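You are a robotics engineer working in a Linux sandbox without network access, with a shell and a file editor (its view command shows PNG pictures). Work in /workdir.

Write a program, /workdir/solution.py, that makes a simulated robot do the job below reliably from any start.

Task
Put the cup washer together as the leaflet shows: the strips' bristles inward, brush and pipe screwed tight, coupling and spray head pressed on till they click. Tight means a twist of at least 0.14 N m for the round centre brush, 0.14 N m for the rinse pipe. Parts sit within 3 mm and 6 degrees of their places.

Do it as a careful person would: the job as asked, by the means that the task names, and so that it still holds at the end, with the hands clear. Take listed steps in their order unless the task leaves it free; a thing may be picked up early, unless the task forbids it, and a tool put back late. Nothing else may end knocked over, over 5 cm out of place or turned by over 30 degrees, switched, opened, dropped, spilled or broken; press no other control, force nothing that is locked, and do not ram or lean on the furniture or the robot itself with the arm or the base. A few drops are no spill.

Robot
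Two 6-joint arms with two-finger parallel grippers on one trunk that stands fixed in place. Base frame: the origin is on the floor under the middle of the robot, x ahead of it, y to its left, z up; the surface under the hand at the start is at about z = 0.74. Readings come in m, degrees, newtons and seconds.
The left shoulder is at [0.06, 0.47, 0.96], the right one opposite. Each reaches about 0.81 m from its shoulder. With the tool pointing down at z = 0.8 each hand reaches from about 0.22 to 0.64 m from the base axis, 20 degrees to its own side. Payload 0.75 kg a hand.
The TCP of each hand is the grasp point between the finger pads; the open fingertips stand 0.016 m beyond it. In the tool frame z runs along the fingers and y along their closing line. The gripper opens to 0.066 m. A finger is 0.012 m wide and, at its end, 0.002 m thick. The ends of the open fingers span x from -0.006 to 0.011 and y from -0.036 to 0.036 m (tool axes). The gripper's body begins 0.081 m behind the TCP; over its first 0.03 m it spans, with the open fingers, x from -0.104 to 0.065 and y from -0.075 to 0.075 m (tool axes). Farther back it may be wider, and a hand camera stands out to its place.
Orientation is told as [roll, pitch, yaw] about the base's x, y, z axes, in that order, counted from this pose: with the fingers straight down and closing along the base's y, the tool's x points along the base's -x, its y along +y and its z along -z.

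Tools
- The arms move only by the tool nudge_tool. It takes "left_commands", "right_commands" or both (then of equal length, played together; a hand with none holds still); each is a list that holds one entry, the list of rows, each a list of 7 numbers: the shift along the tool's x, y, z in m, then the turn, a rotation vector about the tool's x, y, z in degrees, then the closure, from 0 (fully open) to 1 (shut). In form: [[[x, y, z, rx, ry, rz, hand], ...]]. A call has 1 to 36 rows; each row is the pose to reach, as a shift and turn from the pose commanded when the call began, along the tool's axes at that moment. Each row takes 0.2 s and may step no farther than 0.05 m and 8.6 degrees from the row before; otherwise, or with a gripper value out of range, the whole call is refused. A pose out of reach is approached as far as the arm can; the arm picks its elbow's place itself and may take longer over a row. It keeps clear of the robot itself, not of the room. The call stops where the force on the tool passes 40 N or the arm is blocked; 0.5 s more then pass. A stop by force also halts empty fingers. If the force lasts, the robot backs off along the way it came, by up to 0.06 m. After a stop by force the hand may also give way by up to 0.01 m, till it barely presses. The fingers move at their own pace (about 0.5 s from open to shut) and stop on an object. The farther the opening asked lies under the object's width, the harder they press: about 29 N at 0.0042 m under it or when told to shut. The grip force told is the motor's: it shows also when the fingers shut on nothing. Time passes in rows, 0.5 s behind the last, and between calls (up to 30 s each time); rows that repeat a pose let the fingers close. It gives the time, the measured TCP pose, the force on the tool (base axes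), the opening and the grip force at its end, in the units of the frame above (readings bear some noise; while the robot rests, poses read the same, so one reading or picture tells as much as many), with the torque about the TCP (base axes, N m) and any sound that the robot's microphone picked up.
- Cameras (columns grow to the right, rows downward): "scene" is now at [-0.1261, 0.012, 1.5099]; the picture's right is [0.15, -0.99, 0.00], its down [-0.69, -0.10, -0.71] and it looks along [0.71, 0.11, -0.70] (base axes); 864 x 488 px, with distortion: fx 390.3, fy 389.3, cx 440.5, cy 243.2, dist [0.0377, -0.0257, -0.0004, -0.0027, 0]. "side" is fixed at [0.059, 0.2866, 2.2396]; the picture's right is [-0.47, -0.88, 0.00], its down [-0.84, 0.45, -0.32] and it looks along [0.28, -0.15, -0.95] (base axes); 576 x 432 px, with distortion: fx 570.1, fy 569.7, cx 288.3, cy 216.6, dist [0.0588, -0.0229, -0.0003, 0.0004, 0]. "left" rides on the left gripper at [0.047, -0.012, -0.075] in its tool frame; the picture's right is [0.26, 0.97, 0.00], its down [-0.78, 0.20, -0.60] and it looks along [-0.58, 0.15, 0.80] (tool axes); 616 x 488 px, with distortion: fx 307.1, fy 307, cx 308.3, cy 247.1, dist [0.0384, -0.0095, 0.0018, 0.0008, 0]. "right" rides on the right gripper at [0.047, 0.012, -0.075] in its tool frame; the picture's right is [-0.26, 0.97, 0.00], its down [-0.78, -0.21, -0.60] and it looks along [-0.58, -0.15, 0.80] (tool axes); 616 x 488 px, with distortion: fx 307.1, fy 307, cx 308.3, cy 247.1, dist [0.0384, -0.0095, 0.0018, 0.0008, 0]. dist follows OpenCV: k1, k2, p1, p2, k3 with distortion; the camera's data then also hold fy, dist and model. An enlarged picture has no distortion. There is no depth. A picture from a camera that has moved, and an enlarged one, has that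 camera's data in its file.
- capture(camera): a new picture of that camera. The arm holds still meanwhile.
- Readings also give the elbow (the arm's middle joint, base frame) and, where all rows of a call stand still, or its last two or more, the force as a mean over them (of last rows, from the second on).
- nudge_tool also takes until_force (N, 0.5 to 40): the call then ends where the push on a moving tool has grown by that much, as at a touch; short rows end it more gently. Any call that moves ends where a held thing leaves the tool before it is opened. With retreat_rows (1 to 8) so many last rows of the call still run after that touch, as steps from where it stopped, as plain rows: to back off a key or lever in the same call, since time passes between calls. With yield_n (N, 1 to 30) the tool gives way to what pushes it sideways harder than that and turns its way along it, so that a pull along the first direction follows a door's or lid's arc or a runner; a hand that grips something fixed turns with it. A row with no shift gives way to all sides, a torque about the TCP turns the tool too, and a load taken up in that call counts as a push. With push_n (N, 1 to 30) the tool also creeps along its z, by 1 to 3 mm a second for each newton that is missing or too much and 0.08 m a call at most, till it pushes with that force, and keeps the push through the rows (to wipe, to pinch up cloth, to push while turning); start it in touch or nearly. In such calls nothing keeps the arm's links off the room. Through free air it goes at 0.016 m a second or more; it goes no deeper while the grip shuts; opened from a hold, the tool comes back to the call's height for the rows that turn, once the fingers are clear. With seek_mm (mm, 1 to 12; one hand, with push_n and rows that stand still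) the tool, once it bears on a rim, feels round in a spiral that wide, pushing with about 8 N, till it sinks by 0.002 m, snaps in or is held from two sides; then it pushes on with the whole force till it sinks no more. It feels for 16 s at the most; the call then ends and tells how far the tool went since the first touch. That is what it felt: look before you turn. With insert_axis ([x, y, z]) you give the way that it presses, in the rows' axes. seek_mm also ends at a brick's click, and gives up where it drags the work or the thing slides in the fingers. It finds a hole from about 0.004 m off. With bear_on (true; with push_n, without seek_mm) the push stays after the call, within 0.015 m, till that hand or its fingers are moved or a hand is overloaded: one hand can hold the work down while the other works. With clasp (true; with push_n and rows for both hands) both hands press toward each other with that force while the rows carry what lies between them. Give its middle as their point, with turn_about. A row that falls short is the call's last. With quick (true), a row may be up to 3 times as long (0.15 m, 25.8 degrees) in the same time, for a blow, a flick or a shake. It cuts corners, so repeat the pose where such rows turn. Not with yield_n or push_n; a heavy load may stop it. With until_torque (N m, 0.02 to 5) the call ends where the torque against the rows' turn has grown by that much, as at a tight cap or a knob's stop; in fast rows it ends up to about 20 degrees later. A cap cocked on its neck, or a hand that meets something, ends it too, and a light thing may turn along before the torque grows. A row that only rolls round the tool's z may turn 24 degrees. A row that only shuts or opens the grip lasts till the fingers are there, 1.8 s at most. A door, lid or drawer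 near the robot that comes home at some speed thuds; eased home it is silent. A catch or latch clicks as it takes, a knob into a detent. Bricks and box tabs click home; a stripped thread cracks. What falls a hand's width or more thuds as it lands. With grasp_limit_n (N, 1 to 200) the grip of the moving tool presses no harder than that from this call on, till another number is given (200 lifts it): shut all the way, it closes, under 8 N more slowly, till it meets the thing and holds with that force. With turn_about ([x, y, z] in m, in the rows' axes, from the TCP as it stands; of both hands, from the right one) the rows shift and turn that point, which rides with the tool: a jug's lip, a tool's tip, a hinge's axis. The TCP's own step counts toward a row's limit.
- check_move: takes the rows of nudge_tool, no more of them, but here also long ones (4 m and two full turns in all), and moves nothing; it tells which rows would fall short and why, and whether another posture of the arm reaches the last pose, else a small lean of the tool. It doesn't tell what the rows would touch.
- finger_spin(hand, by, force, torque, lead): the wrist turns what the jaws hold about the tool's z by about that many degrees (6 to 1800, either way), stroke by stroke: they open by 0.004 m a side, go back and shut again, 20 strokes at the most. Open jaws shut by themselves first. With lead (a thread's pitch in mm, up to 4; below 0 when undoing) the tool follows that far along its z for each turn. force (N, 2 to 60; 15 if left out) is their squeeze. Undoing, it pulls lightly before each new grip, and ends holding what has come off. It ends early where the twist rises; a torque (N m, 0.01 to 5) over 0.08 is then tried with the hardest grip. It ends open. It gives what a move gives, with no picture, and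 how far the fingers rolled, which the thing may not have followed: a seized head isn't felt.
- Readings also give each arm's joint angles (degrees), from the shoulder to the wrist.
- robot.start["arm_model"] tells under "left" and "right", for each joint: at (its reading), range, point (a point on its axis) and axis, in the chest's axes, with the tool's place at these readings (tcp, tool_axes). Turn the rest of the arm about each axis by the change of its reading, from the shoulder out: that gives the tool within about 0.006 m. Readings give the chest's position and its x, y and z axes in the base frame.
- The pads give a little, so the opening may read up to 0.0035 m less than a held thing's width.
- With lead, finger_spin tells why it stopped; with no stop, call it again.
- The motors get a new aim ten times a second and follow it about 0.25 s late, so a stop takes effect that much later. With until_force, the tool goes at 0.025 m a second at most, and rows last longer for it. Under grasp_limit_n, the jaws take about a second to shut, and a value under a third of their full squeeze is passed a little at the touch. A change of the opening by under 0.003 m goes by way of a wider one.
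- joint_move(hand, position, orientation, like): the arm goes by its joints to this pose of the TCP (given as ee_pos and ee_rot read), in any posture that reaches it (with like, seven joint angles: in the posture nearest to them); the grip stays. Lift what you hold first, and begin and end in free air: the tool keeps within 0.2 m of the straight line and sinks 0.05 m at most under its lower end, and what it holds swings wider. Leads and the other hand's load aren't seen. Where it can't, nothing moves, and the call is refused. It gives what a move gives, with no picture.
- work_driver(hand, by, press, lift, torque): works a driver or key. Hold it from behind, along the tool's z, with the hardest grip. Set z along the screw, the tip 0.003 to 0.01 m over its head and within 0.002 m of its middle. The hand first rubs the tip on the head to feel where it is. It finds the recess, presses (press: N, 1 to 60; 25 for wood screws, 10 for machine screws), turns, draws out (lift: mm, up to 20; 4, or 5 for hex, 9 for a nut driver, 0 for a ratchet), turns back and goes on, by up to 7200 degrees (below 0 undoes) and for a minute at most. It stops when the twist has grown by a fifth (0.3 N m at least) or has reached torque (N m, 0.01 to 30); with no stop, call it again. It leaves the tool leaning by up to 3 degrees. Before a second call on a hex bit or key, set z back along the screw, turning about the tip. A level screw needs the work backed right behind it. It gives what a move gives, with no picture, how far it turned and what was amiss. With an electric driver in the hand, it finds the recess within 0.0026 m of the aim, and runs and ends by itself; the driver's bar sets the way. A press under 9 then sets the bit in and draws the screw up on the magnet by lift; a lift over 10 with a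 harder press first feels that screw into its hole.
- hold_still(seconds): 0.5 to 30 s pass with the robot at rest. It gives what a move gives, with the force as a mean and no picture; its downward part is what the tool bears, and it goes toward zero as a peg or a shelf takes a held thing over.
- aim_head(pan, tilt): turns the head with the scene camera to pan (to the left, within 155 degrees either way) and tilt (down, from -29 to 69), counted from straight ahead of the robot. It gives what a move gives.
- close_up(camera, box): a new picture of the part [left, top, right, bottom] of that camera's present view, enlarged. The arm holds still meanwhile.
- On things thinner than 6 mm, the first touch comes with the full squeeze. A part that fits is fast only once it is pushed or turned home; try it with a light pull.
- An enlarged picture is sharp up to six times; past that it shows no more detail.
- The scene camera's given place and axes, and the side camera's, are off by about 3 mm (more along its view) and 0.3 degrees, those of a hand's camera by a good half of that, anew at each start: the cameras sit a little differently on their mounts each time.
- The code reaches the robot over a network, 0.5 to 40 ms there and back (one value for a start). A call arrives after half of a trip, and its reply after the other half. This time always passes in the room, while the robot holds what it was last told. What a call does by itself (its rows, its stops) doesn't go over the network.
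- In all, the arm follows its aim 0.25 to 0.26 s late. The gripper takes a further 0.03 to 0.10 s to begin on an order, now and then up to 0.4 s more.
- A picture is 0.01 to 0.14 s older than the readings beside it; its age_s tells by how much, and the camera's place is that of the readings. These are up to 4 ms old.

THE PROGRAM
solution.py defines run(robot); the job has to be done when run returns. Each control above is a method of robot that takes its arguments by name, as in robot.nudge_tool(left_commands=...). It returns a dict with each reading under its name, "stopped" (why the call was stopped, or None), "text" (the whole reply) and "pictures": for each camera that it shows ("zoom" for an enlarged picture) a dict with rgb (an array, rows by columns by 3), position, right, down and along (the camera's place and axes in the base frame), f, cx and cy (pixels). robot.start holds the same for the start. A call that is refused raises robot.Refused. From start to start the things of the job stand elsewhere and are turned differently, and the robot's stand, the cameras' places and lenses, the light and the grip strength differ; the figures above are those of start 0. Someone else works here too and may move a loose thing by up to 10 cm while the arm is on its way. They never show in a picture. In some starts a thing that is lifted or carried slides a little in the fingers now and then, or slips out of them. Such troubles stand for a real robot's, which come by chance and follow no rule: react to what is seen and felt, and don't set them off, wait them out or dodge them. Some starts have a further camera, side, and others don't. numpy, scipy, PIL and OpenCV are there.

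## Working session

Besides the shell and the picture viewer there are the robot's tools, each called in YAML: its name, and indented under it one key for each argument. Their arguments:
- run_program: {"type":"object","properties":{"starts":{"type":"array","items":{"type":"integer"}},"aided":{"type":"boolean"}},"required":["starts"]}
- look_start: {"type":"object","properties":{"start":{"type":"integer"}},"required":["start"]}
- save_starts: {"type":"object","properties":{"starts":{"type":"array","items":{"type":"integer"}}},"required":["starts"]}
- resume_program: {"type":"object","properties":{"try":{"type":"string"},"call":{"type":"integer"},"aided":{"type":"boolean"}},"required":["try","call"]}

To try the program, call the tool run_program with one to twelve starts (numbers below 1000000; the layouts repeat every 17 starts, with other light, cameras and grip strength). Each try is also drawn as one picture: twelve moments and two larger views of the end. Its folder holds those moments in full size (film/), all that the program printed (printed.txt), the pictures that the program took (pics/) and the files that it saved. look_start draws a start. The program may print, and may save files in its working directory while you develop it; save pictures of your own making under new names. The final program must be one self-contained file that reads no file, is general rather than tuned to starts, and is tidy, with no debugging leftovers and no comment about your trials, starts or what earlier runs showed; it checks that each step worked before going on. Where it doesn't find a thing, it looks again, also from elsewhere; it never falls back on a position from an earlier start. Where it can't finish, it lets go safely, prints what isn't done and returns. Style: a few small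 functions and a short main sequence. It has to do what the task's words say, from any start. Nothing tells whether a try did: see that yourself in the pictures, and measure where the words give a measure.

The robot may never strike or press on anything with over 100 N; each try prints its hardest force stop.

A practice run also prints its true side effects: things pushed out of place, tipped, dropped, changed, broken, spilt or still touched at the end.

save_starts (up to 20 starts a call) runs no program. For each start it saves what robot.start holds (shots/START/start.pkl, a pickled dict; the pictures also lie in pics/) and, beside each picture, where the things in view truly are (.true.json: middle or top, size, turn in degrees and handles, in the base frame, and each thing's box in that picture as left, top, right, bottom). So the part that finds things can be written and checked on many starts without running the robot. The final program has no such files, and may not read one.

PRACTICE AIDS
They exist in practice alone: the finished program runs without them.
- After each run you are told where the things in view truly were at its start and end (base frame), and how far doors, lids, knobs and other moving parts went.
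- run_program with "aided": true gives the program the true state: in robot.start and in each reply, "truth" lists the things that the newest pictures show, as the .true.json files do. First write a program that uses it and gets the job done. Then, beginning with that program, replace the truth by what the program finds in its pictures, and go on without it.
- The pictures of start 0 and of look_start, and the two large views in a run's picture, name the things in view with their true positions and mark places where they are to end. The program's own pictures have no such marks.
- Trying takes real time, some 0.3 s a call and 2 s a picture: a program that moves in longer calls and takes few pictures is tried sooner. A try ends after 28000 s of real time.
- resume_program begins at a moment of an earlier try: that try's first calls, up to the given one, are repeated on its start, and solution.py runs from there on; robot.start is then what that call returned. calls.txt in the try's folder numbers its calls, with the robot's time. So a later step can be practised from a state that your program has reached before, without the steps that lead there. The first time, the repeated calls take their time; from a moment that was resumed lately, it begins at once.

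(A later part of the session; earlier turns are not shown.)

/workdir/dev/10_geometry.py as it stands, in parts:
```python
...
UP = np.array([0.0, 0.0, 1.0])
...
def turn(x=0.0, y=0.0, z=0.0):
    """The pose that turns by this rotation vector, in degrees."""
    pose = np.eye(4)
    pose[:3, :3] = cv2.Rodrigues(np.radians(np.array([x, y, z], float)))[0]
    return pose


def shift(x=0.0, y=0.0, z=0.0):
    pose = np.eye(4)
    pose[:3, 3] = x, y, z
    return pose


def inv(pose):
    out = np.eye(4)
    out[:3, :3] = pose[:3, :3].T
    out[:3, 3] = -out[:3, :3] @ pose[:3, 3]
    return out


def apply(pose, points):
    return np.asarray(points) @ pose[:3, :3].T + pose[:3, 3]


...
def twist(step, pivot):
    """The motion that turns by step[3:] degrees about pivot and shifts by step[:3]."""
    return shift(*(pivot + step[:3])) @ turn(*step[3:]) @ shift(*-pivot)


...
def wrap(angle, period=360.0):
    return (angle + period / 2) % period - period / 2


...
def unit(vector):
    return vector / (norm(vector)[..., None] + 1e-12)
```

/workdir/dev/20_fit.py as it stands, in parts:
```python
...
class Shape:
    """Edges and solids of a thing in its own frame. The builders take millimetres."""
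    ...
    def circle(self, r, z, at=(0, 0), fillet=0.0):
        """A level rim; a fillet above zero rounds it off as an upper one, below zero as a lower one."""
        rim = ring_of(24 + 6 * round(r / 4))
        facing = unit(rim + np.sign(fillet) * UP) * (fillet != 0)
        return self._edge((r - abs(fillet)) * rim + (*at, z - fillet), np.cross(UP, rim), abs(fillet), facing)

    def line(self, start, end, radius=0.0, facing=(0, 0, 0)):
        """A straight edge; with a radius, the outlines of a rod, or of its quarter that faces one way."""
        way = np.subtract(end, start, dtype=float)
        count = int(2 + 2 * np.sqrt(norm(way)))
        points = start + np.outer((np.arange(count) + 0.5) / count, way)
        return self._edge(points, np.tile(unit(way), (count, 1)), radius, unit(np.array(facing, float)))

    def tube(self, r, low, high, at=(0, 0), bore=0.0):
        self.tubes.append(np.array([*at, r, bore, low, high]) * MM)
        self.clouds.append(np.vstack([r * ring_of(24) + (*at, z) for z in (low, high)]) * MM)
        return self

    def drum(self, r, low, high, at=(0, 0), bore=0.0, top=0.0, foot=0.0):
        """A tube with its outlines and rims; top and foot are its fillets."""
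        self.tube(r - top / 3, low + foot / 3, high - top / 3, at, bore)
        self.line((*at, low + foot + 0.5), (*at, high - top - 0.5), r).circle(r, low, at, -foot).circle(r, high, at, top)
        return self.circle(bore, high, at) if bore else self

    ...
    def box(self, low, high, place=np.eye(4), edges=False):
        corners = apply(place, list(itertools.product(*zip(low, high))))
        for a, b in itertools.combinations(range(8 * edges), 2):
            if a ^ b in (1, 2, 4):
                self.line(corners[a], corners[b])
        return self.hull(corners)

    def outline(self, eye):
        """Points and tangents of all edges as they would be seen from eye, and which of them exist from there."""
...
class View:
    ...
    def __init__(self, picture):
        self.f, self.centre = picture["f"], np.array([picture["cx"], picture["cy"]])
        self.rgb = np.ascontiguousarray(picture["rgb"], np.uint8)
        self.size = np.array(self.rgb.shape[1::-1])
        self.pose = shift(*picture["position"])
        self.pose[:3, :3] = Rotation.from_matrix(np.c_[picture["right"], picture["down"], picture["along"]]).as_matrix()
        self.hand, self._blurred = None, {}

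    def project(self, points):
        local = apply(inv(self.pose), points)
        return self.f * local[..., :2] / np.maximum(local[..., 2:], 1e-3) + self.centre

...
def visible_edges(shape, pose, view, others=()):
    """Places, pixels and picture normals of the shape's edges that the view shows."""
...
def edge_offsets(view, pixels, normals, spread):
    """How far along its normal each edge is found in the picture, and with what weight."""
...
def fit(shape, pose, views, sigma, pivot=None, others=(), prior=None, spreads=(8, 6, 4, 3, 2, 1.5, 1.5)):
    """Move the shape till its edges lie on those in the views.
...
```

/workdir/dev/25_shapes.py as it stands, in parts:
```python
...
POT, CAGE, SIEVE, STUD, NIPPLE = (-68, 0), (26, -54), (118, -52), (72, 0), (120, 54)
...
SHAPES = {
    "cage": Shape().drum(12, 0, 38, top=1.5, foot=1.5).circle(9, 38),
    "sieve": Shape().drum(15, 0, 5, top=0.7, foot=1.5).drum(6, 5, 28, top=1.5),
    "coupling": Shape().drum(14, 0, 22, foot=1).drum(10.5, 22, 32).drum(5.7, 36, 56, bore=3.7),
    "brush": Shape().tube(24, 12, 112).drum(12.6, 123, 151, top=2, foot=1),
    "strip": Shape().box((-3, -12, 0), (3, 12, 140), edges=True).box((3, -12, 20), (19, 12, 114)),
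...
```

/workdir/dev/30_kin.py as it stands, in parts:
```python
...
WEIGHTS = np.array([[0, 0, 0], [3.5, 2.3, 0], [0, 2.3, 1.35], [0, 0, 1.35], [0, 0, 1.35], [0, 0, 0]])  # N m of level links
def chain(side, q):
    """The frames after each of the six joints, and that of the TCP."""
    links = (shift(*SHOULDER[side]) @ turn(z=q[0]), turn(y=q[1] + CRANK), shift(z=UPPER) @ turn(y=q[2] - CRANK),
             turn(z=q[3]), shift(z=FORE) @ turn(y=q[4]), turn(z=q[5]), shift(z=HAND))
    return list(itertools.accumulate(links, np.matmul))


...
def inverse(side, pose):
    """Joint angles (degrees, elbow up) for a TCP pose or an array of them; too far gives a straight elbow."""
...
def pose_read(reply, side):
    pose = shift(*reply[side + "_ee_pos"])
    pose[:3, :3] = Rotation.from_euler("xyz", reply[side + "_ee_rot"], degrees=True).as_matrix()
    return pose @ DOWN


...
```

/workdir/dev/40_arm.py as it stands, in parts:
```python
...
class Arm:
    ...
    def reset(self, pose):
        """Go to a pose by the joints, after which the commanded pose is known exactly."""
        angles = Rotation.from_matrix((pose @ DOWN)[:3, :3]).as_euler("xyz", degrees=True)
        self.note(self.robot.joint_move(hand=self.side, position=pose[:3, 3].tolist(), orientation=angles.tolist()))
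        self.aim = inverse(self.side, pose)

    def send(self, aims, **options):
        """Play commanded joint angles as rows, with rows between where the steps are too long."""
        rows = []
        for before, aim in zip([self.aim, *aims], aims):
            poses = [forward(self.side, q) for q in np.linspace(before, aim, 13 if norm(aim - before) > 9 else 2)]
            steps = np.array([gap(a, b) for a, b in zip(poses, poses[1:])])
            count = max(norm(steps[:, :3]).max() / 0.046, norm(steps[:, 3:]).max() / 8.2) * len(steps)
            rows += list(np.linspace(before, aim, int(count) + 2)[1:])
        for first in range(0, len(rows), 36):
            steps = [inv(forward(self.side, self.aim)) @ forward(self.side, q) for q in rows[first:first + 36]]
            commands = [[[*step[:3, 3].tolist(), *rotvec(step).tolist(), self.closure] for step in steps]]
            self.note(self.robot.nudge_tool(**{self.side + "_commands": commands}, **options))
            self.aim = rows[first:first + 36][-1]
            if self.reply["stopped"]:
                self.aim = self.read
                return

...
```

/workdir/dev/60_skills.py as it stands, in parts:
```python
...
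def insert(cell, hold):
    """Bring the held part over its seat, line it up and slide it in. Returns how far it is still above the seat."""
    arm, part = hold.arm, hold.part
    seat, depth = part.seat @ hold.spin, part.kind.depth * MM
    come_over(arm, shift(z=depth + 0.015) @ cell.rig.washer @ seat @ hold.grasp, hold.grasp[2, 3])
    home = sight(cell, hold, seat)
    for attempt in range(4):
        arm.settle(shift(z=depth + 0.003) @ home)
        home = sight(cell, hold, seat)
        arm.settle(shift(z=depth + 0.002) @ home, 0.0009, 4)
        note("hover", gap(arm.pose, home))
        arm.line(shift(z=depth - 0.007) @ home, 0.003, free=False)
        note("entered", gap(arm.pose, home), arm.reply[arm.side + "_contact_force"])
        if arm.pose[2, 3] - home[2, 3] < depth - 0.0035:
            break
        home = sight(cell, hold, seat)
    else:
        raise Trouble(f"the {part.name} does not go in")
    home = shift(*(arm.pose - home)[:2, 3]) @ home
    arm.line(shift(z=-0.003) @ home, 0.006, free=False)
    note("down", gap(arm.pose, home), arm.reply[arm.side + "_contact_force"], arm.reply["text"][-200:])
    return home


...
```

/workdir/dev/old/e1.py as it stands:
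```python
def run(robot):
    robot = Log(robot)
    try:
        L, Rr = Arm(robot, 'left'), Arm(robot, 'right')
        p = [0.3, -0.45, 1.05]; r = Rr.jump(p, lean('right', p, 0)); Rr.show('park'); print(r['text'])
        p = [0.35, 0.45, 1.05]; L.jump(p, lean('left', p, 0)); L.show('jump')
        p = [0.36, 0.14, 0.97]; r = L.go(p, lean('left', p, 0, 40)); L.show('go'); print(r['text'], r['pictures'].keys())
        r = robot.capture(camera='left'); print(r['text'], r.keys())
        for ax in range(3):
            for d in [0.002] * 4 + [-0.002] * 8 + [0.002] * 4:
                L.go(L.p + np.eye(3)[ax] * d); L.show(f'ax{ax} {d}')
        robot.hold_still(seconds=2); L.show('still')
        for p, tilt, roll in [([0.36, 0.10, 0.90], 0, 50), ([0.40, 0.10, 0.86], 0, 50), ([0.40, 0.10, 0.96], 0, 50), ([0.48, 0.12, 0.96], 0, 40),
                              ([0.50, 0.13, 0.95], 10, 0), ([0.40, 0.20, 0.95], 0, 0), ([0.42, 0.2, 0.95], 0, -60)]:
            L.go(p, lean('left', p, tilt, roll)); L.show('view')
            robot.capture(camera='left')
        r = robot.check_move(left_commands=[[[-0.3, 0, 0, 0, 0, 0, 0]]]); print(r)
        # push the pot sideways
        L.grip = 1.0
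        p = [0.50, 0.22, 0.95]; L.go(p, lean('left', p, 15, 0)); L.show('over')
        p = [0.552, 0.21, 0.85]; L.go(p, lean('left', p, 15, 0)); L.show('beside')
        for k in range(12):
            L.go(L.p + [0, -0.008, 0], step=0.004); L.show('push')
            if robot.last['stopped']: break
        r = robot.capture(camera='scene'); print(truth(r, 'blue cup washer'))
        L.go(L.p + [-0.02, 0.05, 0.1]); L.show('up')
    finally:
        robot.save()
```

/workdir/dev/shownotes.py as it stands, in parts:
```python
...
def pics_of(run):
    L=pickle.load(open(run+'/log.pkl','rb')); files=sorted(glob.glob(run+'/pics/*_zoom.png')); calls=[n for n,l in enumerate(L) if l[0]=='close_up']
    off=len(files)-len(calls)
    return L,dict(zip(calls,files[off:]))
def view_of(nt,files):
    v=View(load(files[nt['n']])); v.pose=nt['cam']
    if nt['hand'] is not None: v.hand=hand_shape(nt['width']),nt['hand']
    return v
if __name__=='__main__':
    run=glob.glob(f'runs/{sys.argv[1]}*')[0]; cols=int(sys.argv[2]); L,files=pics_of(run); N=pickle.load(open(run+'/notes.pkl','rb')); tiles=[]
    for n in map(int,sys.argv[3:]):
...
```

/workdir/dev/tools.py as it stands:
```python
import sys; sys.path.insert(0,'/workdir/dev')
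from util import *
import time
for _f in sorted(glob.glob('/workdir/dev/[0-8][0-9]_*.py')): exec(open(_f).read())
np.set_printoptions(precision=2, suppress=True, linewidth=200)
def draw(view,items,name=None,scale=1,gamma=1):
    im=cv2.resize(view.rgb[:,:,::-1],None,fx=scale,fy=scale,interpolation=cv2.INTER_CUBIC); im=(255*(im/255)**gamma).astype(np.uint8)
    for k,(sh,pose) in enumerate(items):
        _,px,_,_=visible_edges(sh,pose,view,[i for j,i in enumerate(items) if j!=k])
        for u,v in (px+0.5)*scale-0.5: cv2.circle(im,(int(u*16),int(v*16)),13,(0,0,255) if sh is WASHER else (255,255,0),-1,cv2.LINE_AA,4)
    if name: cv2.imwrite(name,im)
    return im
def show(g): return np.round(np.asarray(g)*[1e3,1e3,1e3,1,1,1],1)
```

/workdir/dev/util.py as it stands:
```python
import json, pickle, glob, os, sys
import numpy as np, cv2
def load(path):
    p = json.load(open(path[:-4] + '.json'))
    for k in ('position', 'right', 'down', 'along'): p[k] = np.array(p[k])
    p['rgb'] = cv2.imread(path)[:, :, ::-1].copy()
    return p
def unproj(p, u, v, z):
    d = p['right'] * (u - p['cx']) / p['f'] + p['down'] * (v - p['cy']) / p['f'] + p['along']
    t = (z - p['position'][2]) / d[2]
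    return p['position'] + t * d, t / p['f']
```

run_program:
  starts: [1,9]
  aided: true

```text
start 1: the program ran to its end; ended at 401 s after 149 calls; force stops 1, the hardest at 44 N; side effects: none; picture: runs/013_start1/film.png
truly, at the start (base frame, m): blue cup washer middle [0.44, -0.056, 0.817], turned -84.0 degrees; brush strip middle [0.614, 0.339, 0.826], turned -80.0 degrees; brush strip middle [0.624, 0.288, 0.826], turned -80.0 degrees; brush strip middle [0.633, 0.237, 0.826], turned -80.0 degrees; brush strip middle [0.643, 0.186, 0.826], turned -80.0 degrees; grey pot ring middle [0.474, 0.212, 0.757], turned 122.0 degrees; drain sieve middle [0.309, -0.129, 0.754], turned -173.0 degrees; orange tablet cage middle [0.324, 0.194, 0.759], turned 43.0 degrees; white valve sleeve middle [0.282, -0.215, 0.753], turned -107.0 degrees; green cup rest middle [0.333, -0.328, 0.749], turned 82.0 degrees; round centre brush middle [0.513, -0.31, 0.831], turned 105.0 degrees; brass hose coupling middle [0.301, 0.049, 0.768], turned 174.0 degrees; rinse pipe middle [0.536, -0.397, 0.818], turned 105.0 degrees; yellow spray head middle [0.575, -0.174, 0.751], turned -175.0 degrees; peg holder middle [0.524, -0.35, 0.755], turned -75.0 degrees; mustard dip middle [0.365, -0.54, 0.751], turned -93.0 degrees
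truly, at the end (base frame, m): blue cup washer middle [0.438, -0.059, 0.817], turned -85.0 degrees; brush strip middle [0.614, 0.339, 0.826], turned -80.0 degrees; brush strip middle [0.624, 0.288, 0.826], turned -80.0 degrees; brush strip middle [0.633, 0.237, 0.826], turned -80.0 degrees; brush strip middle [0.643, 0.186, 0.826], turned -80.0 degrees; grey pot ring middle [0.474, 0.212, 0.757], turned 122.0 degrees; drain sieve middle [0.309, -0.129, 0.754], turned -173.0 degrees; orange tablet cage middle [0.324, 0.194, 0.759], turned 43.0 degrees; white valve sleeve middle [0.508, -0.106, 0.787], turned -5.0 degrees; green cup rest middle [0.445, -0.133, 0.817], turned 1.0 degrees; round centre brush middle [0.513, -0.31, 0.831], turned 105.0 degrees; brass hose coupling middle [0.301, 0.049, 0.768], turned 174.0 degrees; rinse pipe middle [0.445, -0.133, 0.849], turned 139.0 degrees; yellow spray head middle [0.756, 0.172, 0.752], turned -144.0 degrees; mustard dip middle [0.365, -0.54, 0.751], turned -93.0 degrees; herb dip middle [0.365, -0.635, 0.751], turned -89.0 degrees
valve sleeve xy [52.9 65.6] foot 34 tilt 180 yaw 79.0
rest right tilt 10 [  22.   21.  129.   17.   34. -120.] [ 40.  34.  81.   2.  55. -13.]
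84  spot rest 0.44 [ 5.   5.6 -0.1 -0.  -0.   0.6]
88  spot rest 0.51 [-0.4  0.1  0.  -0.  -0.   0.3]
90  width 0.0243 0.026000000000000002
94  held 0.61 [ 2.3  1.8 -0.2  1.3 -1.4 -1.4] lock 0.54 part in seat [ 6.7  2.9 91.5  1.4 -1.8 -0.6]
97  held 0.65 [ 0.5  0.2  0.3  0.2 -1.  -0.3] lock 0.57 part in seat [ 1.3  0.5 82.8  0.2 -1.5 -0.4]
101  hover [  1.4   0.4 -81.4   0.2  -0.4  -0.1]
102  entered [  1.2  -0.4 -80.8  -0.3  -0.   -0.1] [-7.8, -6.0, 12.1]
103  seek [ -4.2  -1.4 -77.2   5.2  -6.4   0.5] 13.1 [-2.9, -2.7, 3.0] None the right tool went since the first touch: [-0.0037, -0.0028, -0.0766]
104  held 0.53 [-0.1 -0.4  0.9 -0.6 -0.2 -0.8] lock 0.43 part in seat [-2.3 -0.6  5.   3.6 -7.4  0. ]
   TRUE green cup rest xy [73.3  0.6] foot 90 tilt 2 yaw 93.0
   TRUE green cup rest xy [74.2 -0.5] foot 68 tilt 0 yaw 93.0
head right tilt 20 [ 33.  52.  68. -14.  43.  36.] [42. 24. 87. -2. 49.  6.]
112  spot head 0.84 [ 6.2  6.5  1.  -0.   0.   0. ]
115  spot head 0.68 [ 0.   0.4 -0.2  0.  -0.  -0. ]
117  width 0.023 0.024
121  held 0.8 [ 0.2 -0.5  0.7  0.2 -0.  -0. ] lock 0.74 part in seat [ 2.  -0.8 32.4  0.1 -0.7  0.5]
123  held 0.82 [-0.3  0.1  0.2  0.4 -0.2  0. ] lock 0.74 part in seat [-0.2  1.6 19.   0.3 -0.2 -0.4]
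127  hover [ -0.7  -1.6 -18.5  -0.2   0.3  -0.1]
128  entered [ -3.2  -3.3 -12.6  -0.9   1.   -0.1] [0.9, 0.5, 6.4]
129  seek [ 1.3  1.  -5.6  0.4 -0.5  0.2] 16.7 [-2.0, -0.8, 8.9] None the right tool went since the first touch: [0.0012, 0.0009, -0.0057] | stops so far: 1, the hardest at 44 N
130  held 0.5 [ 1.4  1.3  0.8  0.  -0.2 -0. ] lock 0.76 part in seat [ 8.9  0.8  8.   0.  -2.1  0.3]
   TRUE yellow spray head xy [69.1 10. ] foot 155 tilt 56 yaw -56.0
   TRUE yellow spray head xy [-76.2 139.2] foot -3 tilt 89 yaw 122.0
139  pressed 8 [-0.7 -1.6  5.5 -0.1  0.2 -0.1] [-2.6, -2.5, 10.4] stops so far: 1, the hardest at 44 N
140  pressed 14 [-0.8 -1.7  5.9 -0.3  0.4 -0.1] [-0.7, -1.6, 16.2] stops so far: 1, the hardest at 44 N
141  pressed 20 [-1.2 -2.1 11.6 -0.1  0.3 -0.2] [1.2, 0.5, 16.9] stops so far: 1, the hardest at 44 N
142  pressed 26 [-4.3 -4.5 17.1 -0.5  1.  -0.2] [8.6, 6.7, 18.3] stops so far: 1, the hardest at 44 N
143  pressed 32 [-5.  -5.  33.9 -0.1  0.5 -0.3] [7.9, 7.4, 16.5] stops so far: 1, the hardest at 44 N
   TRUE yellow spray head xy [-202.4  336.9] foot -2 tilt 90 yaw -59.0

start 9: the program ran to its end; ended at 354 s after 99 calls; force stops 0; side effects: none; picture: runs/013_start9/film.png
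truly, at the start (base frame, m): blue cup washer middle [0.448, 0.07, 0.817], turned -86.0 degrees; brush strip middle [0.458, 0.432, 0.826], turned -92.0 degrees; brush strip middle [0.455, 0.38, 0.826], turned -92.0 degrees; brush strip middle [0.453, 0.328, 0.826], turned -92.0 degrees; brush strip middle [0.451, 0.276, 0.826], turned -92.0 degrees; grey pot ring middle [0.326, 0.32, 0.757], turned 79.0 degrees; drain sieve middle [0.292, 0.022, 0.754], turned 173.0 degrees; orange tablet cage middle [0.605, 0.063, 0.759], turned 145.0 degrees; white valve sleeve middle [0.384, -0.314, 0.753], turned -55.0 degrees; green cup rest middle [0.345, -0.174, 0.749], turned -28.0 degrees; round centre brush middle [0.479, -0.209, 0.831], turned 90.0 degrees; brass hose coupling middle [0.294, 0.177, 0.768], turned -14.0 degrees; rinse pipe middle [0.479, -0.299, 0.818], turned 90.0 degrees; yellow spray head middle [0.323, -0.288, 0.751], turned -87.0 degrees; peg holder middle [0.479, -0.251, 0.755], turned -90.0 degrees; brush strip holder middle [0.46, 0.354, 0.757], turned -92.0 degrees
truly, at the end (base frame, m): blue cup washer middle [0.439, 0.092, 0.817], turned -82.0 degrees; brush strip middle [0.458, 0.432, 0.826], turned -92.0 degrees; brush strip middle [0.455, 0.38, 0.826], turned -92.0 degrees; brush strip middle [0.453, 0.328, 0.826], turned -92.0 degrees; brush strip middle [0.451, 0.276, 0.826], turned -92.0 degrees; grey pot ring middle [0.326, 0.32, 0.757], turned 79.0 degrees; drain sieve middle [0.292, 0.022, 0.754], turned 173.0 degrees; orange tablet cage middle [0.605, 0.063, 0.759], turned 145.0 degrees; white valve sleeve middle [0.384, -0.314, 0.753], turned -55.0 degrees; green cup rest middle [0.345, -0.174, 0.749], turned -28.0 degrees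; round centre brush middle [0.43, 0.157, 0.856], turned -86.0 degrees; brass hose coupling middle [0.574, -0.123, 0.752], turned -169.0 degrees; rinse pipe middle [0.479, -0.299, 0.818], turned 90.0 degrees; yellow spray head middle [0.323, -0.288, 0.751], turned -87.0 degrees; herb dip middle [0.315, -0.535, 0.751], turned -89.0 degrees; mustard dip middle [0.315, -0.44, 0.751], turned -93.0 degrees
  1.6  0.8  0. ] [-1.2, 1.5, 17.5] 
45  pressed 26 [-7.7  6.9  1.9  2.1  1.1  0.1] [0.5, -0.3, 20.0] 
46  pressed 32 [-8.1  7.6  3.4  2.8  1.7  0.1] [0.3, -0.1, 26.0] 
   TRUE brass hose coupling xy [201.3 112.2] foot -13 tilt 103 yaw -83.0
brush right tilt 50 [  16.   48.   59.   43.  100. -122.] [ 56.  49.  52.  13.  30. -17.]
53  spot brush 0.78 [-5.8 -5.7  3.8  0.7  0.8  0. ]
55  spot brush 0.81 [-0.   0.2 -0.7 -0.2 -0.3 -0. ]
57  width 0.0247 0.026000000000000002
61  held 0.9 [-2.3 -0.2 -1.4 -0.5  0.5  0. ] lock 0.8 part in seat [-1.8 -0.1 28.4 -0.1  1.5  0.6]
65  held 0.88 [-0.4 -2.4 -0.5 -1.2  0.3  0. ] lock 0.79 part in seat [-2.9 -1.5 16.1 -0.6  0.6  0.1]
69  hover [ -0.6   0.2 -19.6  -0.1   0.    0.1]
70  entered [ -0.7  -1.4 -16.6  -0.9   0.6  -0.1] [-1.4, -1.8, 2.1]
71  seek [ -3.5  -2.2 -11.1   0.3  -0.1   0.8] 16.8 [-2.5, -3.7, 2.9] stopped in row 3 (right hand): it sank and bears again, or is held from two sides; the commanded pose is now the measured one the right tool went since the first touch: [-0.0041, -0.0031, -0.0111] | stopped in row 3 (right hand): it sank and bears again, or is held from two sides; the commanded pose is now the measured one
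72  held 0.85 [-2.  -3.8  1.6 -0.9  0.4 -0. ] lock 0.74 part in seat [-2.2  0.8  6.9 -0.2 -0.4  0.7]
   TRUE round centre brush xy [-66.1  -0.5] foot 46 tilt 0 yaw 106.0
   TRUE round centre brush xy [-67.1  -0.5] foot 46 tilt 0 yaw 106.0
brush left tilt 0 [-41.  33.  65.  -0.  82.  45.] [-41.  33.  67.  -0.  80.  45.]
80  spot brush 0.81 [-1.3  2.2  3.2 -1.5 -0.9 -0. ]
83  spot brush 0.84 [ 1.3 -2.4 -0.4 -1.2 -0.5 -0. ]
87  width 0.0236 0.026000000000000002
88  spin [   5.1   -3.3   -4.4    2.9   -5.2 -109.5] 40.0 0.0574 [0.4, 0.4, -0.2] [-0.05, 0.0, 0.0] it turns too hard, or the strokes slip, at about 0.13 N m fingers rolled: 201.0 | strokes: 5 | stopped: it turns too hard, or the strokes slip, at about 0.13 N m
   TRUE round centre brush xy [-66.3   0.9] foot 45 tilt 0 yaw -170.0
90  spin [ -5.8   3.2 -21.3   0.7  -0.2  -2.3] 68.0 0.0661 [2.3, -2.7, 0.2] [-0.02, 0.03, 0.03] None fingers rolled: 720.0 | strokes: 5
   TRUE round centre brush xy [-66.3   0.9] foot 41 tilt 0 yaw -164.0
92  spin [  5.3  -2.9  -8.6   1.2  -2.1 -56.5] 69.3 0.0661 [-1.0, 1.0, 0.7] [-0.02, 0.01, -0.04] the twist at the wrist rose to the torque asked for fingers rolled: 253.0 | strokes: 3 | stopped: the twist at the wrist rose to the torque asked for
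   TRUE round centre brush xy [-66.4  -0.1] foot 40 tilt 0 yaw -4.0
```

```bash
cd /workdir; head -36 runs/013_start1/printed.txt | cut -c1-250; echo; head -22 runs/013_start9/printed.txt | cut -c1-200
```

```text
calib left 0.86 [-0.01 -0.01 -0.22  1.32 -0.26 -0.17]
calib right 0.86 [ 0.79 -0.1  -0.23 -1.07 -1.7  -0.16]
pipe right tilt 10 [ 8. 26. 92.  1. 52. -8.] [41. 31. 77. -1. 62.  5.]
13  spot pipe 0.7 [ 8.5  3.8  1.4  0.2 -0.1  0. ]
17  spot pipe 0.74 [-0.1 -0.1  1.3 -0.  -0.4 -0. ]
19  width 0.0128 0.013000000000000001
23  held 0.67 [ 2.3  1.  -0.1  0.2 -0.4  0. ] lock 0.75 part in seat [ 4.   3.  30.1 -0.5 -0.5 -0.2]
25  held 0.71 [ 0.1 -0.  -0.4 -0.1 -0.1  0. ] lock 0.73 part in seat [-0.4 -1.  16.8 -0.2 -0.1 -0.1]
29  hover [  0.2   0.1 -17.3   0.1  -0.1   0. ]
30  entered [  1.4   0.3 -11.5  -0.1  -0.1  -0.2] [-2.9, -2.9, 5.9]
31  seek [-1.4 -0.9 -0.2  0.6 -1.5 -0.6] 17.2 [0.3, -2.7, 3.3] None the right tool went since the first touch: [-0.0011, -0.0007, -0.0005]
32  held 0.72 [-1.3 -2.2 -0.2 -0.8  0.4  0. ] lock 0.73 part in seat [-1.2 -0.5 10.8 -0.8 -0.8 -0.1]
   TRUE rinse pipe xy [74.4  0.2] foot 52 tilt 0 yaw -146.0
   TRUE rinse pipe xy [74.4  0.2] foot 52 tilt 0 yaw -146.0
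pipe right tilt 0 [ 41.  37.  63.  -0.  79. 124.] [ 41.  38.  65.  -0.  77. 124.]
40  spot pipe 0.85 [-3.4 -6.7  0.2 -1.5 -0.1 -0. ]
42  spot pipe 0.82 [-0.1  0.   0.4 -0.3  0.1  0. ]
44  width 0.0128 0.013000000000000001
45  spin [ -2.2   0.7 -13.7  -0.7  -0.7 -27.3] 66.9 0.0419 [-2.7, -2.8, -0.7] [0.03, -0.02, 0.02] None fingers rolled: 930.0 | strokes: 6
   TRUE rinse pipe xy [73.4  0.3] foot 47 tilt 0 yaw 21.0
47  spin [ -2.8  -1.   -3.6   1.    4.5 109.3] 42.2 0.0419 [-0.7, -0.7, 0.0] [0.03, -0.02, -0.03] the twist at the wrist rose to the torque asked for fingers rolled: 250.0 | strokes: 4 | stopped: the twist at the wrist rose to the torque asked for
   TRUE rinse pipe xy [74.4  0.2] foot 46 tilt 0 yaw -133.0
49  spin [ -2.7  12.9  -6.2  -0.8  -1.4 -76.2] 22.0 0.0058 [0.0, 0.2, 1.7] [-0.02, -0.09, 0.03] the grip shut on nothing fingers rolled: 110.0 | strokes: 2 | stopped: the grip shut on nothing
   TRUE rinse pipe xy [74.3  0.5] foot 46 tilt 0 yaw -136.0
sleeve right tilt 40 [  29.   35.  113.   40.   61. -148.] [  27.   48.   69.   41.   76. -115.]
57  spot sleeve 0.58 [0.1 4.3 1.1 0.  0.1 0. ]
59  spot sleeve 0.63 [-0.1  0.7 -0.2  0.   0.   0. ]
61  width 0.0221 0.024
65  held 0.71 [ 0.2  0.8  0.3 -0.6  0.1  0. ] lock 0.39 part in seat [  1.8  -1.5 125.6   0.1  -0.1   0.4]
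69  held 0.66 [ 0.4 -0.2 -0.  -0.2  0.1 -0. ] lock 0.34 part in seat [  0.8   0.5 108.   -0.   -0.3  -0.1]
73  hover [  -0.9   -0.5 -107.9   -0.2    0.1   -0.1]
74  entered [  -1.3   -0.5 -107.6   -1.2    0.1    0.3] [-1.5, -0.6, 9.3]
75  seek [ 3.   3.4 -0.1 -0.3 -0.1 -0.3] 16.7 [1.3, -0.4, 10.1] None the right tool went since the first touch: [0.003, 0.0034, 0.0]
76  held 0.7 [-0.1 -0.1  0.2 -0.6  0.4 -0. ] lock 0.33 part in seat [  0.8  -5.9 107.9  -0.1  -0.3  -0.6]
   TRUE white valve sleeve xy [69.7 16. ] foot 171 tilt 2 yaw -44.0
   TRUE white valve sleeve xy [52.9 65.6] foot 34 tilt 180 yaw 79.0

calib left 0.88 [ 0.46 -0.23 -0.14 -1.54 -0.82  0.67]
calib right 0.89 [-0.95 -0.29 -0.14  1.07  2.41 -3.03]
coupling left tilt 30 [ -64.   37.  102.   28.   62. -143.] [-50.  63.  40.   6.  47. -13.]
13  spot coupling 0.6 [ 2.3 -2.5  2.3  0.  -0.  -0. ]
16  spot coupling 0.65 [-0.4 -0.   0.2  0.  -0.  -0. ]
18  width 0.0266 0.028
22  held 0.66 [-0.9  1.7 -0.7  0.  -0.1  0. ] lock 0.76 part in seat [-4.1 -3.5 34.3 -0.1 -0.  -0.1]
26  held 0.68 [ 0.1  0.1  0.1 -0.2 -0.1  0. ] lock 0.7 part in seat [-1.4  0.4 22.2  0.   0.1  0.1]
30  hover [  0.2   0.2 -22.5  -0.1  -0.1   0.2]
31  entered [ -3.5   4.4 -22.6   1.4   1.   -0. ] [-2.0, 3.6, 6.8]
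32  seek [ 0.1 -2.1 -0.6  0.3 -0.1 -1.1] 16.7 [-5.3, 5.5, 7.1] None the left tool went since the first touch: [0.0002, -0.0021, -0.0004]
33  held 0.64 [-0.3  0.4  0.2  2.1  1.9  0. ] lock 0.69 part in seat [ 7.5 -2.6 22.   0.1  1.2 -1.2]
   TRUE brass hose coupling xy [129.6  61.1] foot 57 tilt 2 yaw -31.0
   TRUE brass hose coupling xy [201.3 112.2] foot -13 tilt 103 yaw -83.0
42  pressed 8 [-2.1  2.7  3.   0.4  0.  -0.1] [-3.1, 2.8, 9.5] 
43  pressed 14 [-3.5  3.2  3.3  0.6  0.1 -0.1] [-5.9, 5.8, 15.6] 
44  pressed 20 [-6.7  6.1 -0.1  1.6  0.8  0. ] [-1.2, 1.5, 17.5] 
45  pressed 26 [-7.7  6.9  1.9  2.1  1.1  0.1] [0.5, -0.3, 20.0] 
46  pressed 32 [-8.1  7.6  3.4  2.8  1.7  0.1] [0.3, -0.1, 26.0] 
   TRUE brass hose coupling xy [201.3 112.2] foot -13 tilt 103 yaw -83.0
brush right tilt 50 [  16.   48.   59.   43.  100. -122.] [ 56.  49.  52.  13.  30. -17.]
53  spot brush 0.78 [-5.8 -5.7  3.8  0.7  0.8  0. ]
```

```bash
cd /workdir
python3 dev/shownotes.py 013_start9 3 13 26 33 53 65 83 && cp view/a.png view/b.png && python3 dev/shownotes.py 013_start1 3 13 25 69 84 97 123 && python3 -c "
import cv2,numpy as np
cv2.imwrite('view/a.png',np.vstack([cv2.imread('view/b.png'),cv2.imread('view/a.png')]))" && echo ok
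```

```text
ok
```

View /workdir/view/a.png

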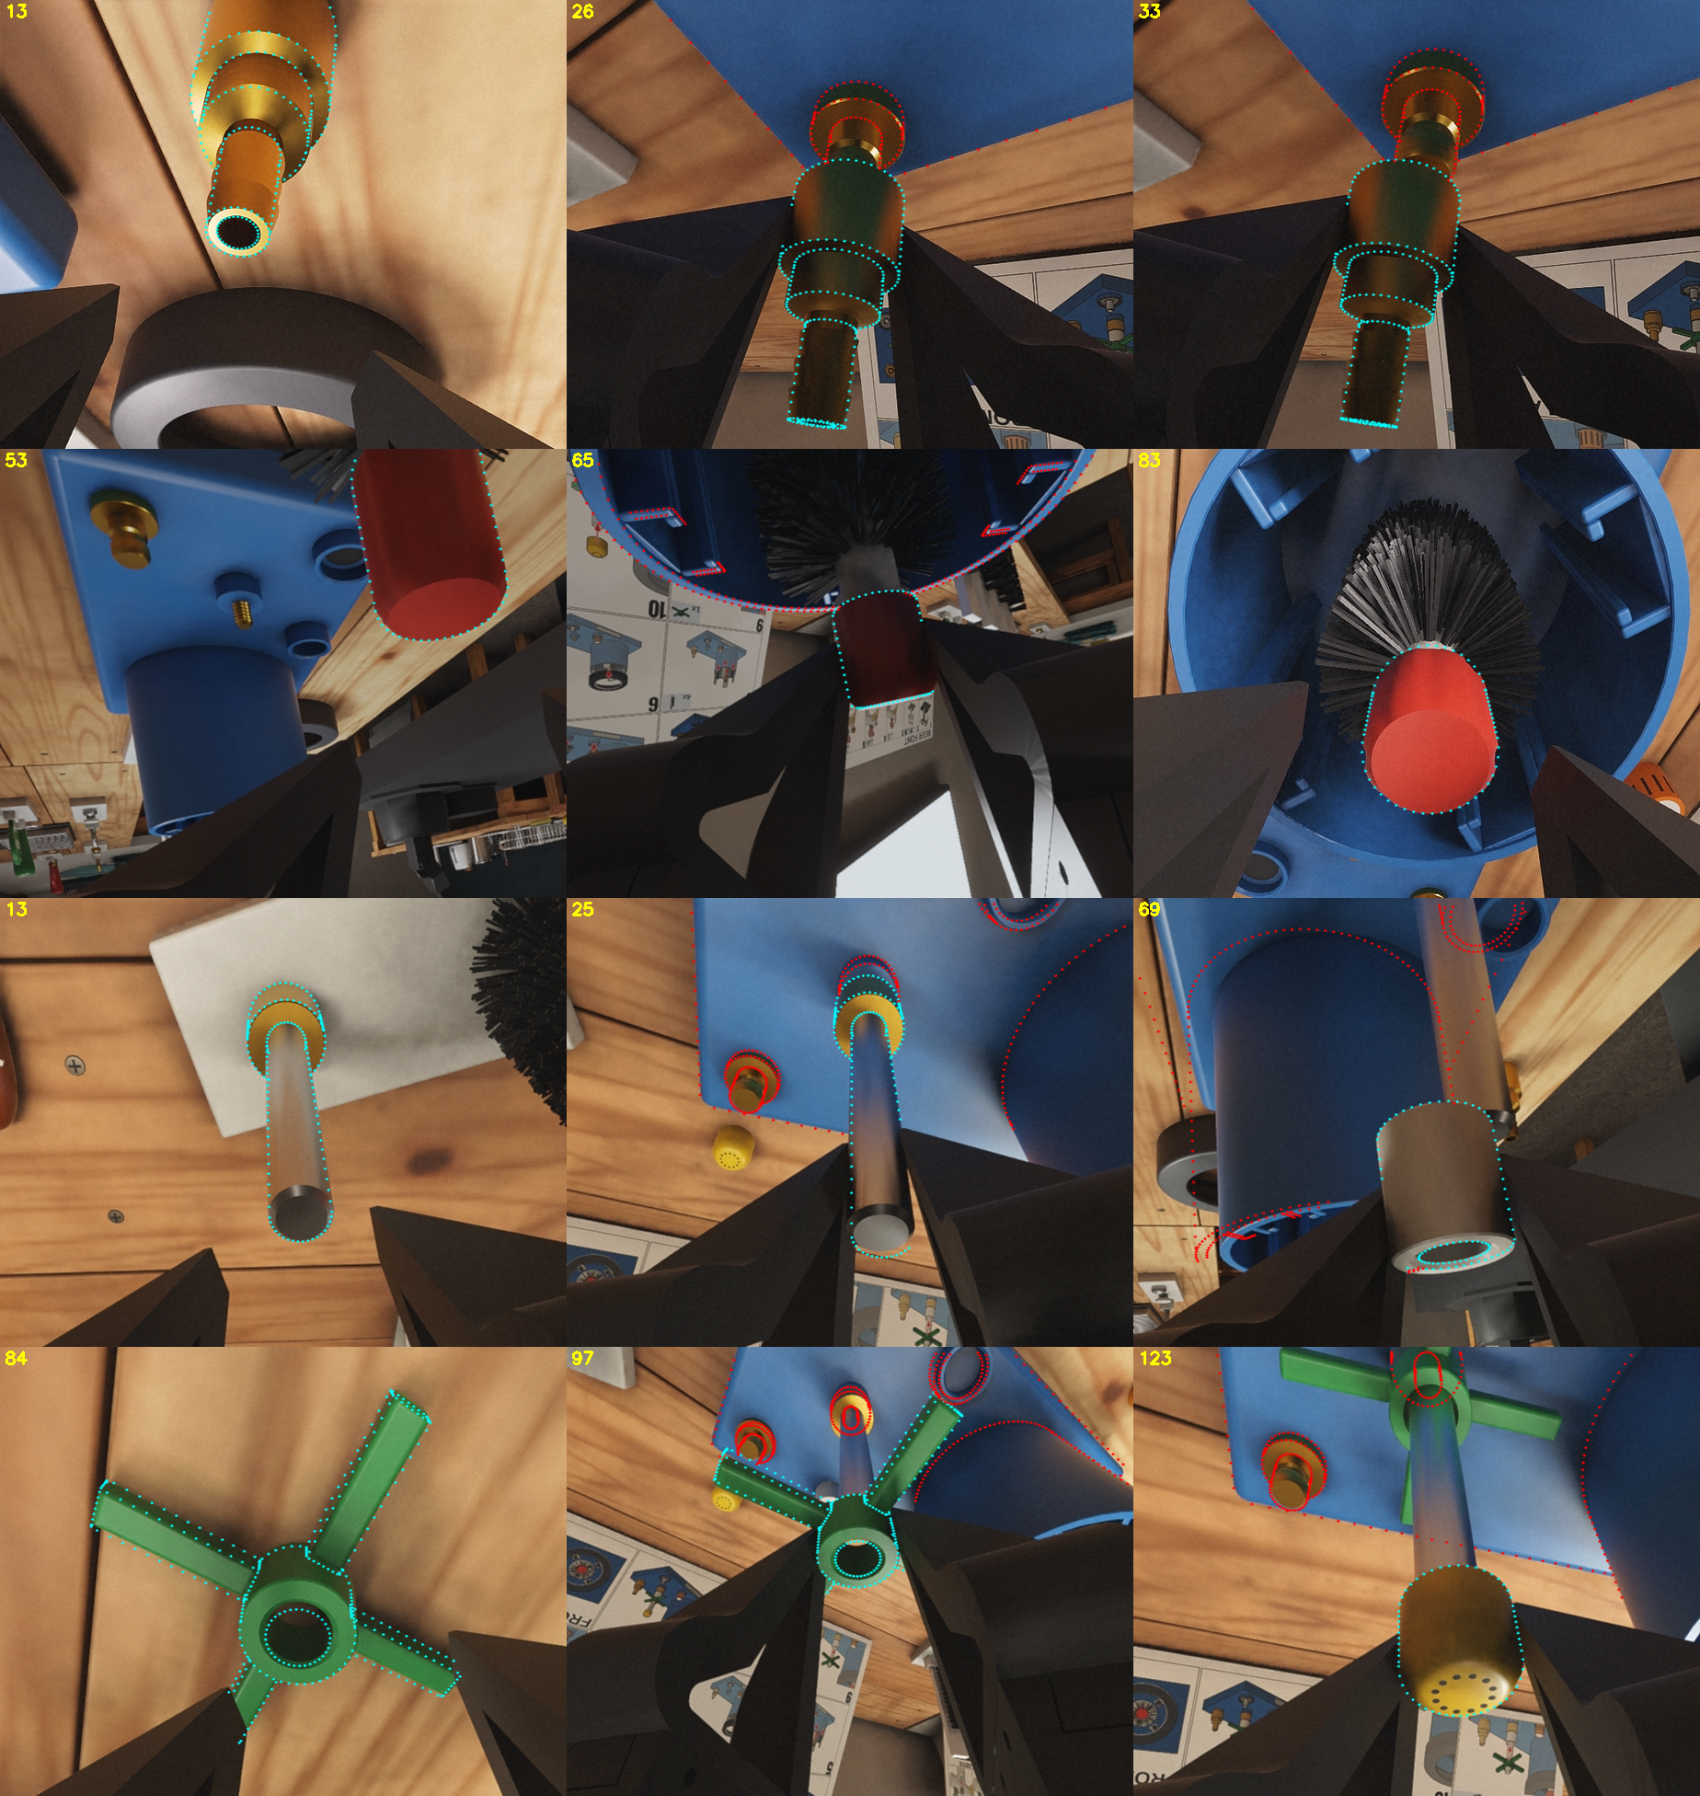

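```bash
cd /workdir; cat > dev/calib.py <<'E'
# calib.py name [runs...] : bundle-fit the numbers marked ~ in the templates below to the noted views
from shownotes import *
import re
T = {
'cage': 'Shape().drum(12, 0, 38, top=~1.5, foot=~2).circle(~9, 38)',
'sieve': 'Shape().drum(15, 0, ~5, top=~0.3, foot=~1.5).drum(~6, 5, 28, top=~1.5).circle(~5, 28)',
'coupling': 'Shape().drum(14, 0, ~22, foot=~1).drum(~10.5, 22, ~32).drum(~5.7, ~35, 56, bore=~3.7)',
'brush': 'Shape().tube(26, 12, 112).drum(~12.8, ~123, 151, top=~0.5, foot=~0.5)',
'pipe': 'Shape().drum(13, 0, ~20).drum(~6.5, 20, 125, top=~1.5).circle(~5.5, 125)',
'sleeve': 'Shape().drum(12, 0, 26, bore=~7.3, top=~0.5, foot=~0.5)',
'head': 'Shape().drum(12, 0, 22, top=~5.5, foot=~1.5)',
'rest': 'rest(~13, ~8, ~0.5, ~4.3, ~5.8, ~45.8)',
'ring': 'Shape().drum(68.5, 0, 34, bore=~47.5, top=~4, foot=~1)',
'washer': '''(plate(~3.5, ~9.5, ~28.5, ~144.5, ~76.5).drum(~64.3, 32, 154, (-66, 0), ~60.2).drum(~16, 32, ~46, (~28, ~-54), ~13).drum(~19, 32, ~40.5, (~120, ~-52), ~16)
 .drum(~13, 32, ~44, (S := (~74, 0))).drum(~4.6, 44, ~59, S, top=~1).drum(~13, 32, ~38.5, (N := (~122, ~54))).drum(~7.4, 38.5, ~57.5, N, top=~1.5)
 .ribs(~13.9, ~48, ~9.5, ~46, ~16.2, ~152))''',
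}
def rest(r, bore, top, w, h, l):
    shape = Shape().drum(r, 0, 18, bore=bore, top=top)
    for k in range(4): shape.box((12, -w, 0), (l, w, h), turn(z=90 * k), edges=True)
    return shape
def plate(r, z0, z1, x, y):
    shape = Shape().box((-146.8, -78.8, 7), (146.8, 78.8, 30.8)); corners = np.array([(-x, -y, 0), (x, -y, 0), (x, y, 0), (-x, y, 0)])
    for (z, sign), k in itertools.product(((z0, -1), (z1, 1)), range(4)):
        shape.line(corners[k - 1] + z * UP, corners[k] + z * UP, r, unit(corners[k - 1] + corners[k]) + sign * UP)
    return shape
def ribs(shape, a, b, c, d, e, z):
    for k, side in itertools.product(range(4), (1, -1)):
        rib = apply(shift(-66, 0, z) @ turn(z=45 + 90 * k), [(x, side * y, 0) for x, y in [(56, a), (b, a), (b, c), (d, c), (d, e), (56, e)]])
        for i in (0, 3, 4): shape.line(rib[i], rib[i + 1])
    return shape
Shape.ribs = ribs
def gather(name, runs, least):
    out = []
    for run in [r for p in runs for r in sorted(glob.glob(f'runs/{p}*'))]:
        L, files = pics_of(run)
        for nt in pickle.load(open(run + '/notes.pkl', 'rb')):
            if nt['share'] < least: continue
            if name == 'washer' and nt['tag'] == 'lock': out.append([view_of(nt, files), nt['extra'][0] @ shift(x=OFF), [(SHAPES[nt['name']], nt['pose'])]])
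            elif nt['name'] == name and nt['tag'] in ('spot', 'held'): out.append([view_of(nt, files), nt['pose'], []])
    return out
def solve(text, data):
    p0 = np.array([float(x) for x in re.findall(r'~(-?[\d.]+)', text)]); form = re.sub(r'~(-?[\d.]+)', '{}', text); p = p0 + 1e-3
    make = lambda p: eval(form.format(*p))
    for spread in (4, 3, 3, 2, 2, 1.5, 1.5, 1.5):
        sh = make(p); alts = [make(p + 1e-4 * e) for e in np.eye(len(p))]; A = np.eye(len(p)) / 1.0; b = (p0 - p) / 1.0; shares = []
        for d in data:
            v, pose, others = d; pivot = v.pose[:3, 3] + 0.1 * v.pose[:3, 2]
            d[1] = pose = fit(sh, pose, [v], np.array([.003] * 3 + [1.5] * 3), pivot, others, spreads=(spread, spread))[0]
            pts, px, nm, keep = visible_edges(sh, pose, v, others)
            if len(px) < 10: continue
            off, w = edge_offsets(v, px, nm, spread); shares.append((w * (abs(off) < spread)).mean()); w = w / (1 + (off / spread) ** 2) / spread ** 2
            eye = apply(inv(pose), v.pose[:3, 3])
            Jp = np.array([((v.project(apply(pose, a.outline(eye)[0][keep])) - px) * nm).sum(1) / 1e-4 for a in alts]).T
            Jx = np.array([((v.project(apply(twist(e * 1e-5, pivot), pts)) - px) * nm).sum(1) / 1e-5 for e in np.eye(6)]).T
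            Hxx = Jx.T @ (Jx * w[:, None]) + np.diag(1 / np.array([.003] * 3 + [1.5] * 3) ** 2); Hpx = Jp.T @ (Jx * w[:, None])
            A += Jp.T @ (Jp * w[:, None]) - Hpx @ np.linalg.solve(Hxx, Hpx.T); b += Jp.T @ (w * off) - Hpx @ np.linalg.solve(Hxx, Jx.T @ (w * off))
        p = p + np.linalg.solve(A, b)
    sd = np.sqrt(np.diag(np.linalg.inv(A)))
    print(len(data), 'views, share', np.mean(shares).round(2), form.format(*[f'{x:.2f}' + ('?' if s > 0.25 else '') for x, s in zip(p, sd)]))
OFF = -0.002 if POT[0] == -68 else 0
if __name__ == '__main__':
    for name in sys.argv[1].split(','): print(name, end=' '); solve(T[name], gather(name, sys.argv[2:], 0.6 if name == 'washer' else 0.4))
E
time python3 dev/calib.py cage,sieve,coupling,brush,pipe,sleeve,head,rest,washer 011 012 013
```

```text
cage 3 views, share 0.86 Shape().drum(12, 0, 38, top=0.87?, foot=2.38?).circle(10.28, 38)
sieve 7 views, share 0.83 Shape().drum(15, 0, 4.95?, top=0.11?, foot=0.11).drum(6.03, 5, 28, top=2.66).circle(4.62, 28)
coupling 21 views, share 0.79 Shape().drum(14, 0, 21.04, foot=1.20?).drum(11.10, 22, 31.36).drum(5.86, 33.34, 56, bore=3.89)
brush 7 views, share 0.89 Shape().tube(26, 12, 112).drum(12.81, 122.80?, 151, top=3.36, foot=1.88?)
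pipe 7 views, share 0.88 Shape().drum(13, 0, 20.58).drum(7.07, 20, 125, top=2.58).circle(5.72, 125)
sleeve 10 views, share 0.9 Shape().drum(12, 0, 26, bore=7.42, top=-1.32, foot=1.92?)
head 10 views, share 0.76 Shape().drum(12, 0, 22, top=7.59?, foot=0.32?)
rest 10 views, share 0.78 rest(12.59, 8.26, 0.92, 3.37, 6.48, 44.73)
washer 35 views, share 0.82 (plate(4.06?, 9.99?, 26.78?, 145.65?, 76.03?).drum(64.29, 32, 154, (-66, 0), 60.14).drum(15.74?, 32, 46.77?, (26.55?, -54.74?), 13.72?).drum(19.11, 32, 40.93, (119.83?, -51.63?), 16.72)
 .drum(12.99, 32, 43.78, (S := (75.02, 0))).drum(4.78, 44, 57.74?, S, top=2.38?).drum(12.97, 32, 37.80, (N := (122.05?, 54.55))).drum(7.62, 38.5, 55.53?, N, top=2.61?)
 .ribs(12.94, 48.00?, 9.50?, 47.08, 15.98, 151.99))
real	0m22.771s
user	0m22.121s
sys	0m0.746s
```

```bash
cd /workdir; cat > dev/stiff.py <<'E'
from tools import *
def replay(run):
    L=pickle.load(open(run+'/log.pkl','rb')); cmd={'left':None,'right':None}; out=[]
    for name,kw,r in L:
        if name=='joint_move':
            s=kw['hand']; cmd[s]=pose_read({s+'_ee_pos':kw['position'],s+'_ee_rot':kw['orientation']},s)
        elif name=='finger_spin': cmd[kw['hand']]=None
        elif name=='nudge_tool':
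            s='left' if 'left_commands' in kw else 'right'; row=kw[s+'_commands'][0][-1]
            if r['stopped'] or 'push_n' in kw: cmd[s]=None
            elif cmd[s] is not None:
                cmd[s]=cmd[s]@shift(*row[:3])@turn(*row[3:6]); q=inverse(s,pose_read(r,s))
                *fr,tcp=chain(s,q); ax=np.array([f[:3,k] for f,k in zip(fr,(2,1,1,2,1,2))])
                tau=-(np.cross(ax,tcp[:3,3]-np.array(fr)[:,:3,3])@r[s+'_contact_force']+ax@r[s+'_moment'])
                lev=ax@np.cross(UP,[fr[1][:3,2],fr[2][:3,2],tcp[:3,2]]).T
                out.append((np.radians(wrap(inverse(s,cmd[s])-q)),tau,lev,q,r[s+'_contact_force']))
    return out
if __name__=='__main__':
  for runs in sys.argv[1:]:
    D=[d for run in sorted(glob.glob(f'runs/{runs}*')) for d in replay(run)]
    dq,tau,lev=[np.array([d[k] for d in D]) for k in range(3)]; print(runs,len(D))
    for j in range(6):
        X=np.c_[tau[:,j],-lev[:,j]*(WEIGHTS[j]>0)]; ok=np.abs(dq[:,j])<0.3
        for _ in range(4):
            c=np.linalg.lstsq(X[ok],dq[ok,j],rcond=None)[0]; res=dq[:,j]-X@c; ok=np.abs(res)<3*res[ok].std()
        print(j,'K',round(1/c[0],1),'W',(c[1:]/c[0]).round(2),'sag deg',np.degrees(c[1:]).round(2),'res deg',np.degrees(res[ok].std()).round(3),'tau range',tau[:,j].min().round(1),tau[:,j].max().round(1),ok.sum())
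E
python3 dev/stiff.py '01[0-3]' 013_start9
```

```text
01[0-3] 316
0 K 875.5 W [0. 0. 0.] sag deg [0. 0. 0.] res deg 0.148 tau range -7.1 3.4 307
1 K 408.3 W [6.86 3.54 0.  ] sag deg [0.96 0.5  0.  ] res deg 0.281 tau range -3.8 5.5 313
2 K 224.6 W [ 0.    2.37 -0.04] sag deg [ 0.    0.6  -0.01] res deg 0.29 tau range -3.5 4.9 308
3 K 87.0 W [0.   0.   0.64] sag deg [0.   0.   0.42] res deg 0.187 tau range -1.5 0.9 308
4 K 190.3 W [0.   0.   1.03] sag deg [0.   0.   0.31] res deg 0.248 tau range -2.2 2.9 310
5 K 34.6 W [0. 0. 0.] sag deg [0. 0. 0.] res deg 0.227 tau range -0.2 0.3 307
013_start9 42
0 K -770.1 W [-0. -0. -0.] sag deg [0. 0. 0.] res deg 0.069 tau range -0.7 1.1 40
1 K 388.6 W [4.01 4.59 0.  ] sag deg [0.59 0.68 0.  ] res deg 0.334 tau range -1.3 4.0 42
2 K 313.7 W [0.   4.13 0.31] sag deg [0.   0.75 0.06] res deg 0.286 tau range -1.9 1.7 41
3 K -182.0 W [-0.   -0.   -1.47] sag deg [0.   0.   0.46] res deg 0.203 tau range -0.2 0.3 42
4 K 249.9 W [0.   0.   0.94] sag deg [0.   0.   0.21] res deg 0.219 tau range -1.7 0.8 42
5 K 23.8 W [0. 0. 0.] sag deg [0. 0. 0.] res deg 0.212 tau range -0.1 0.0 41
```

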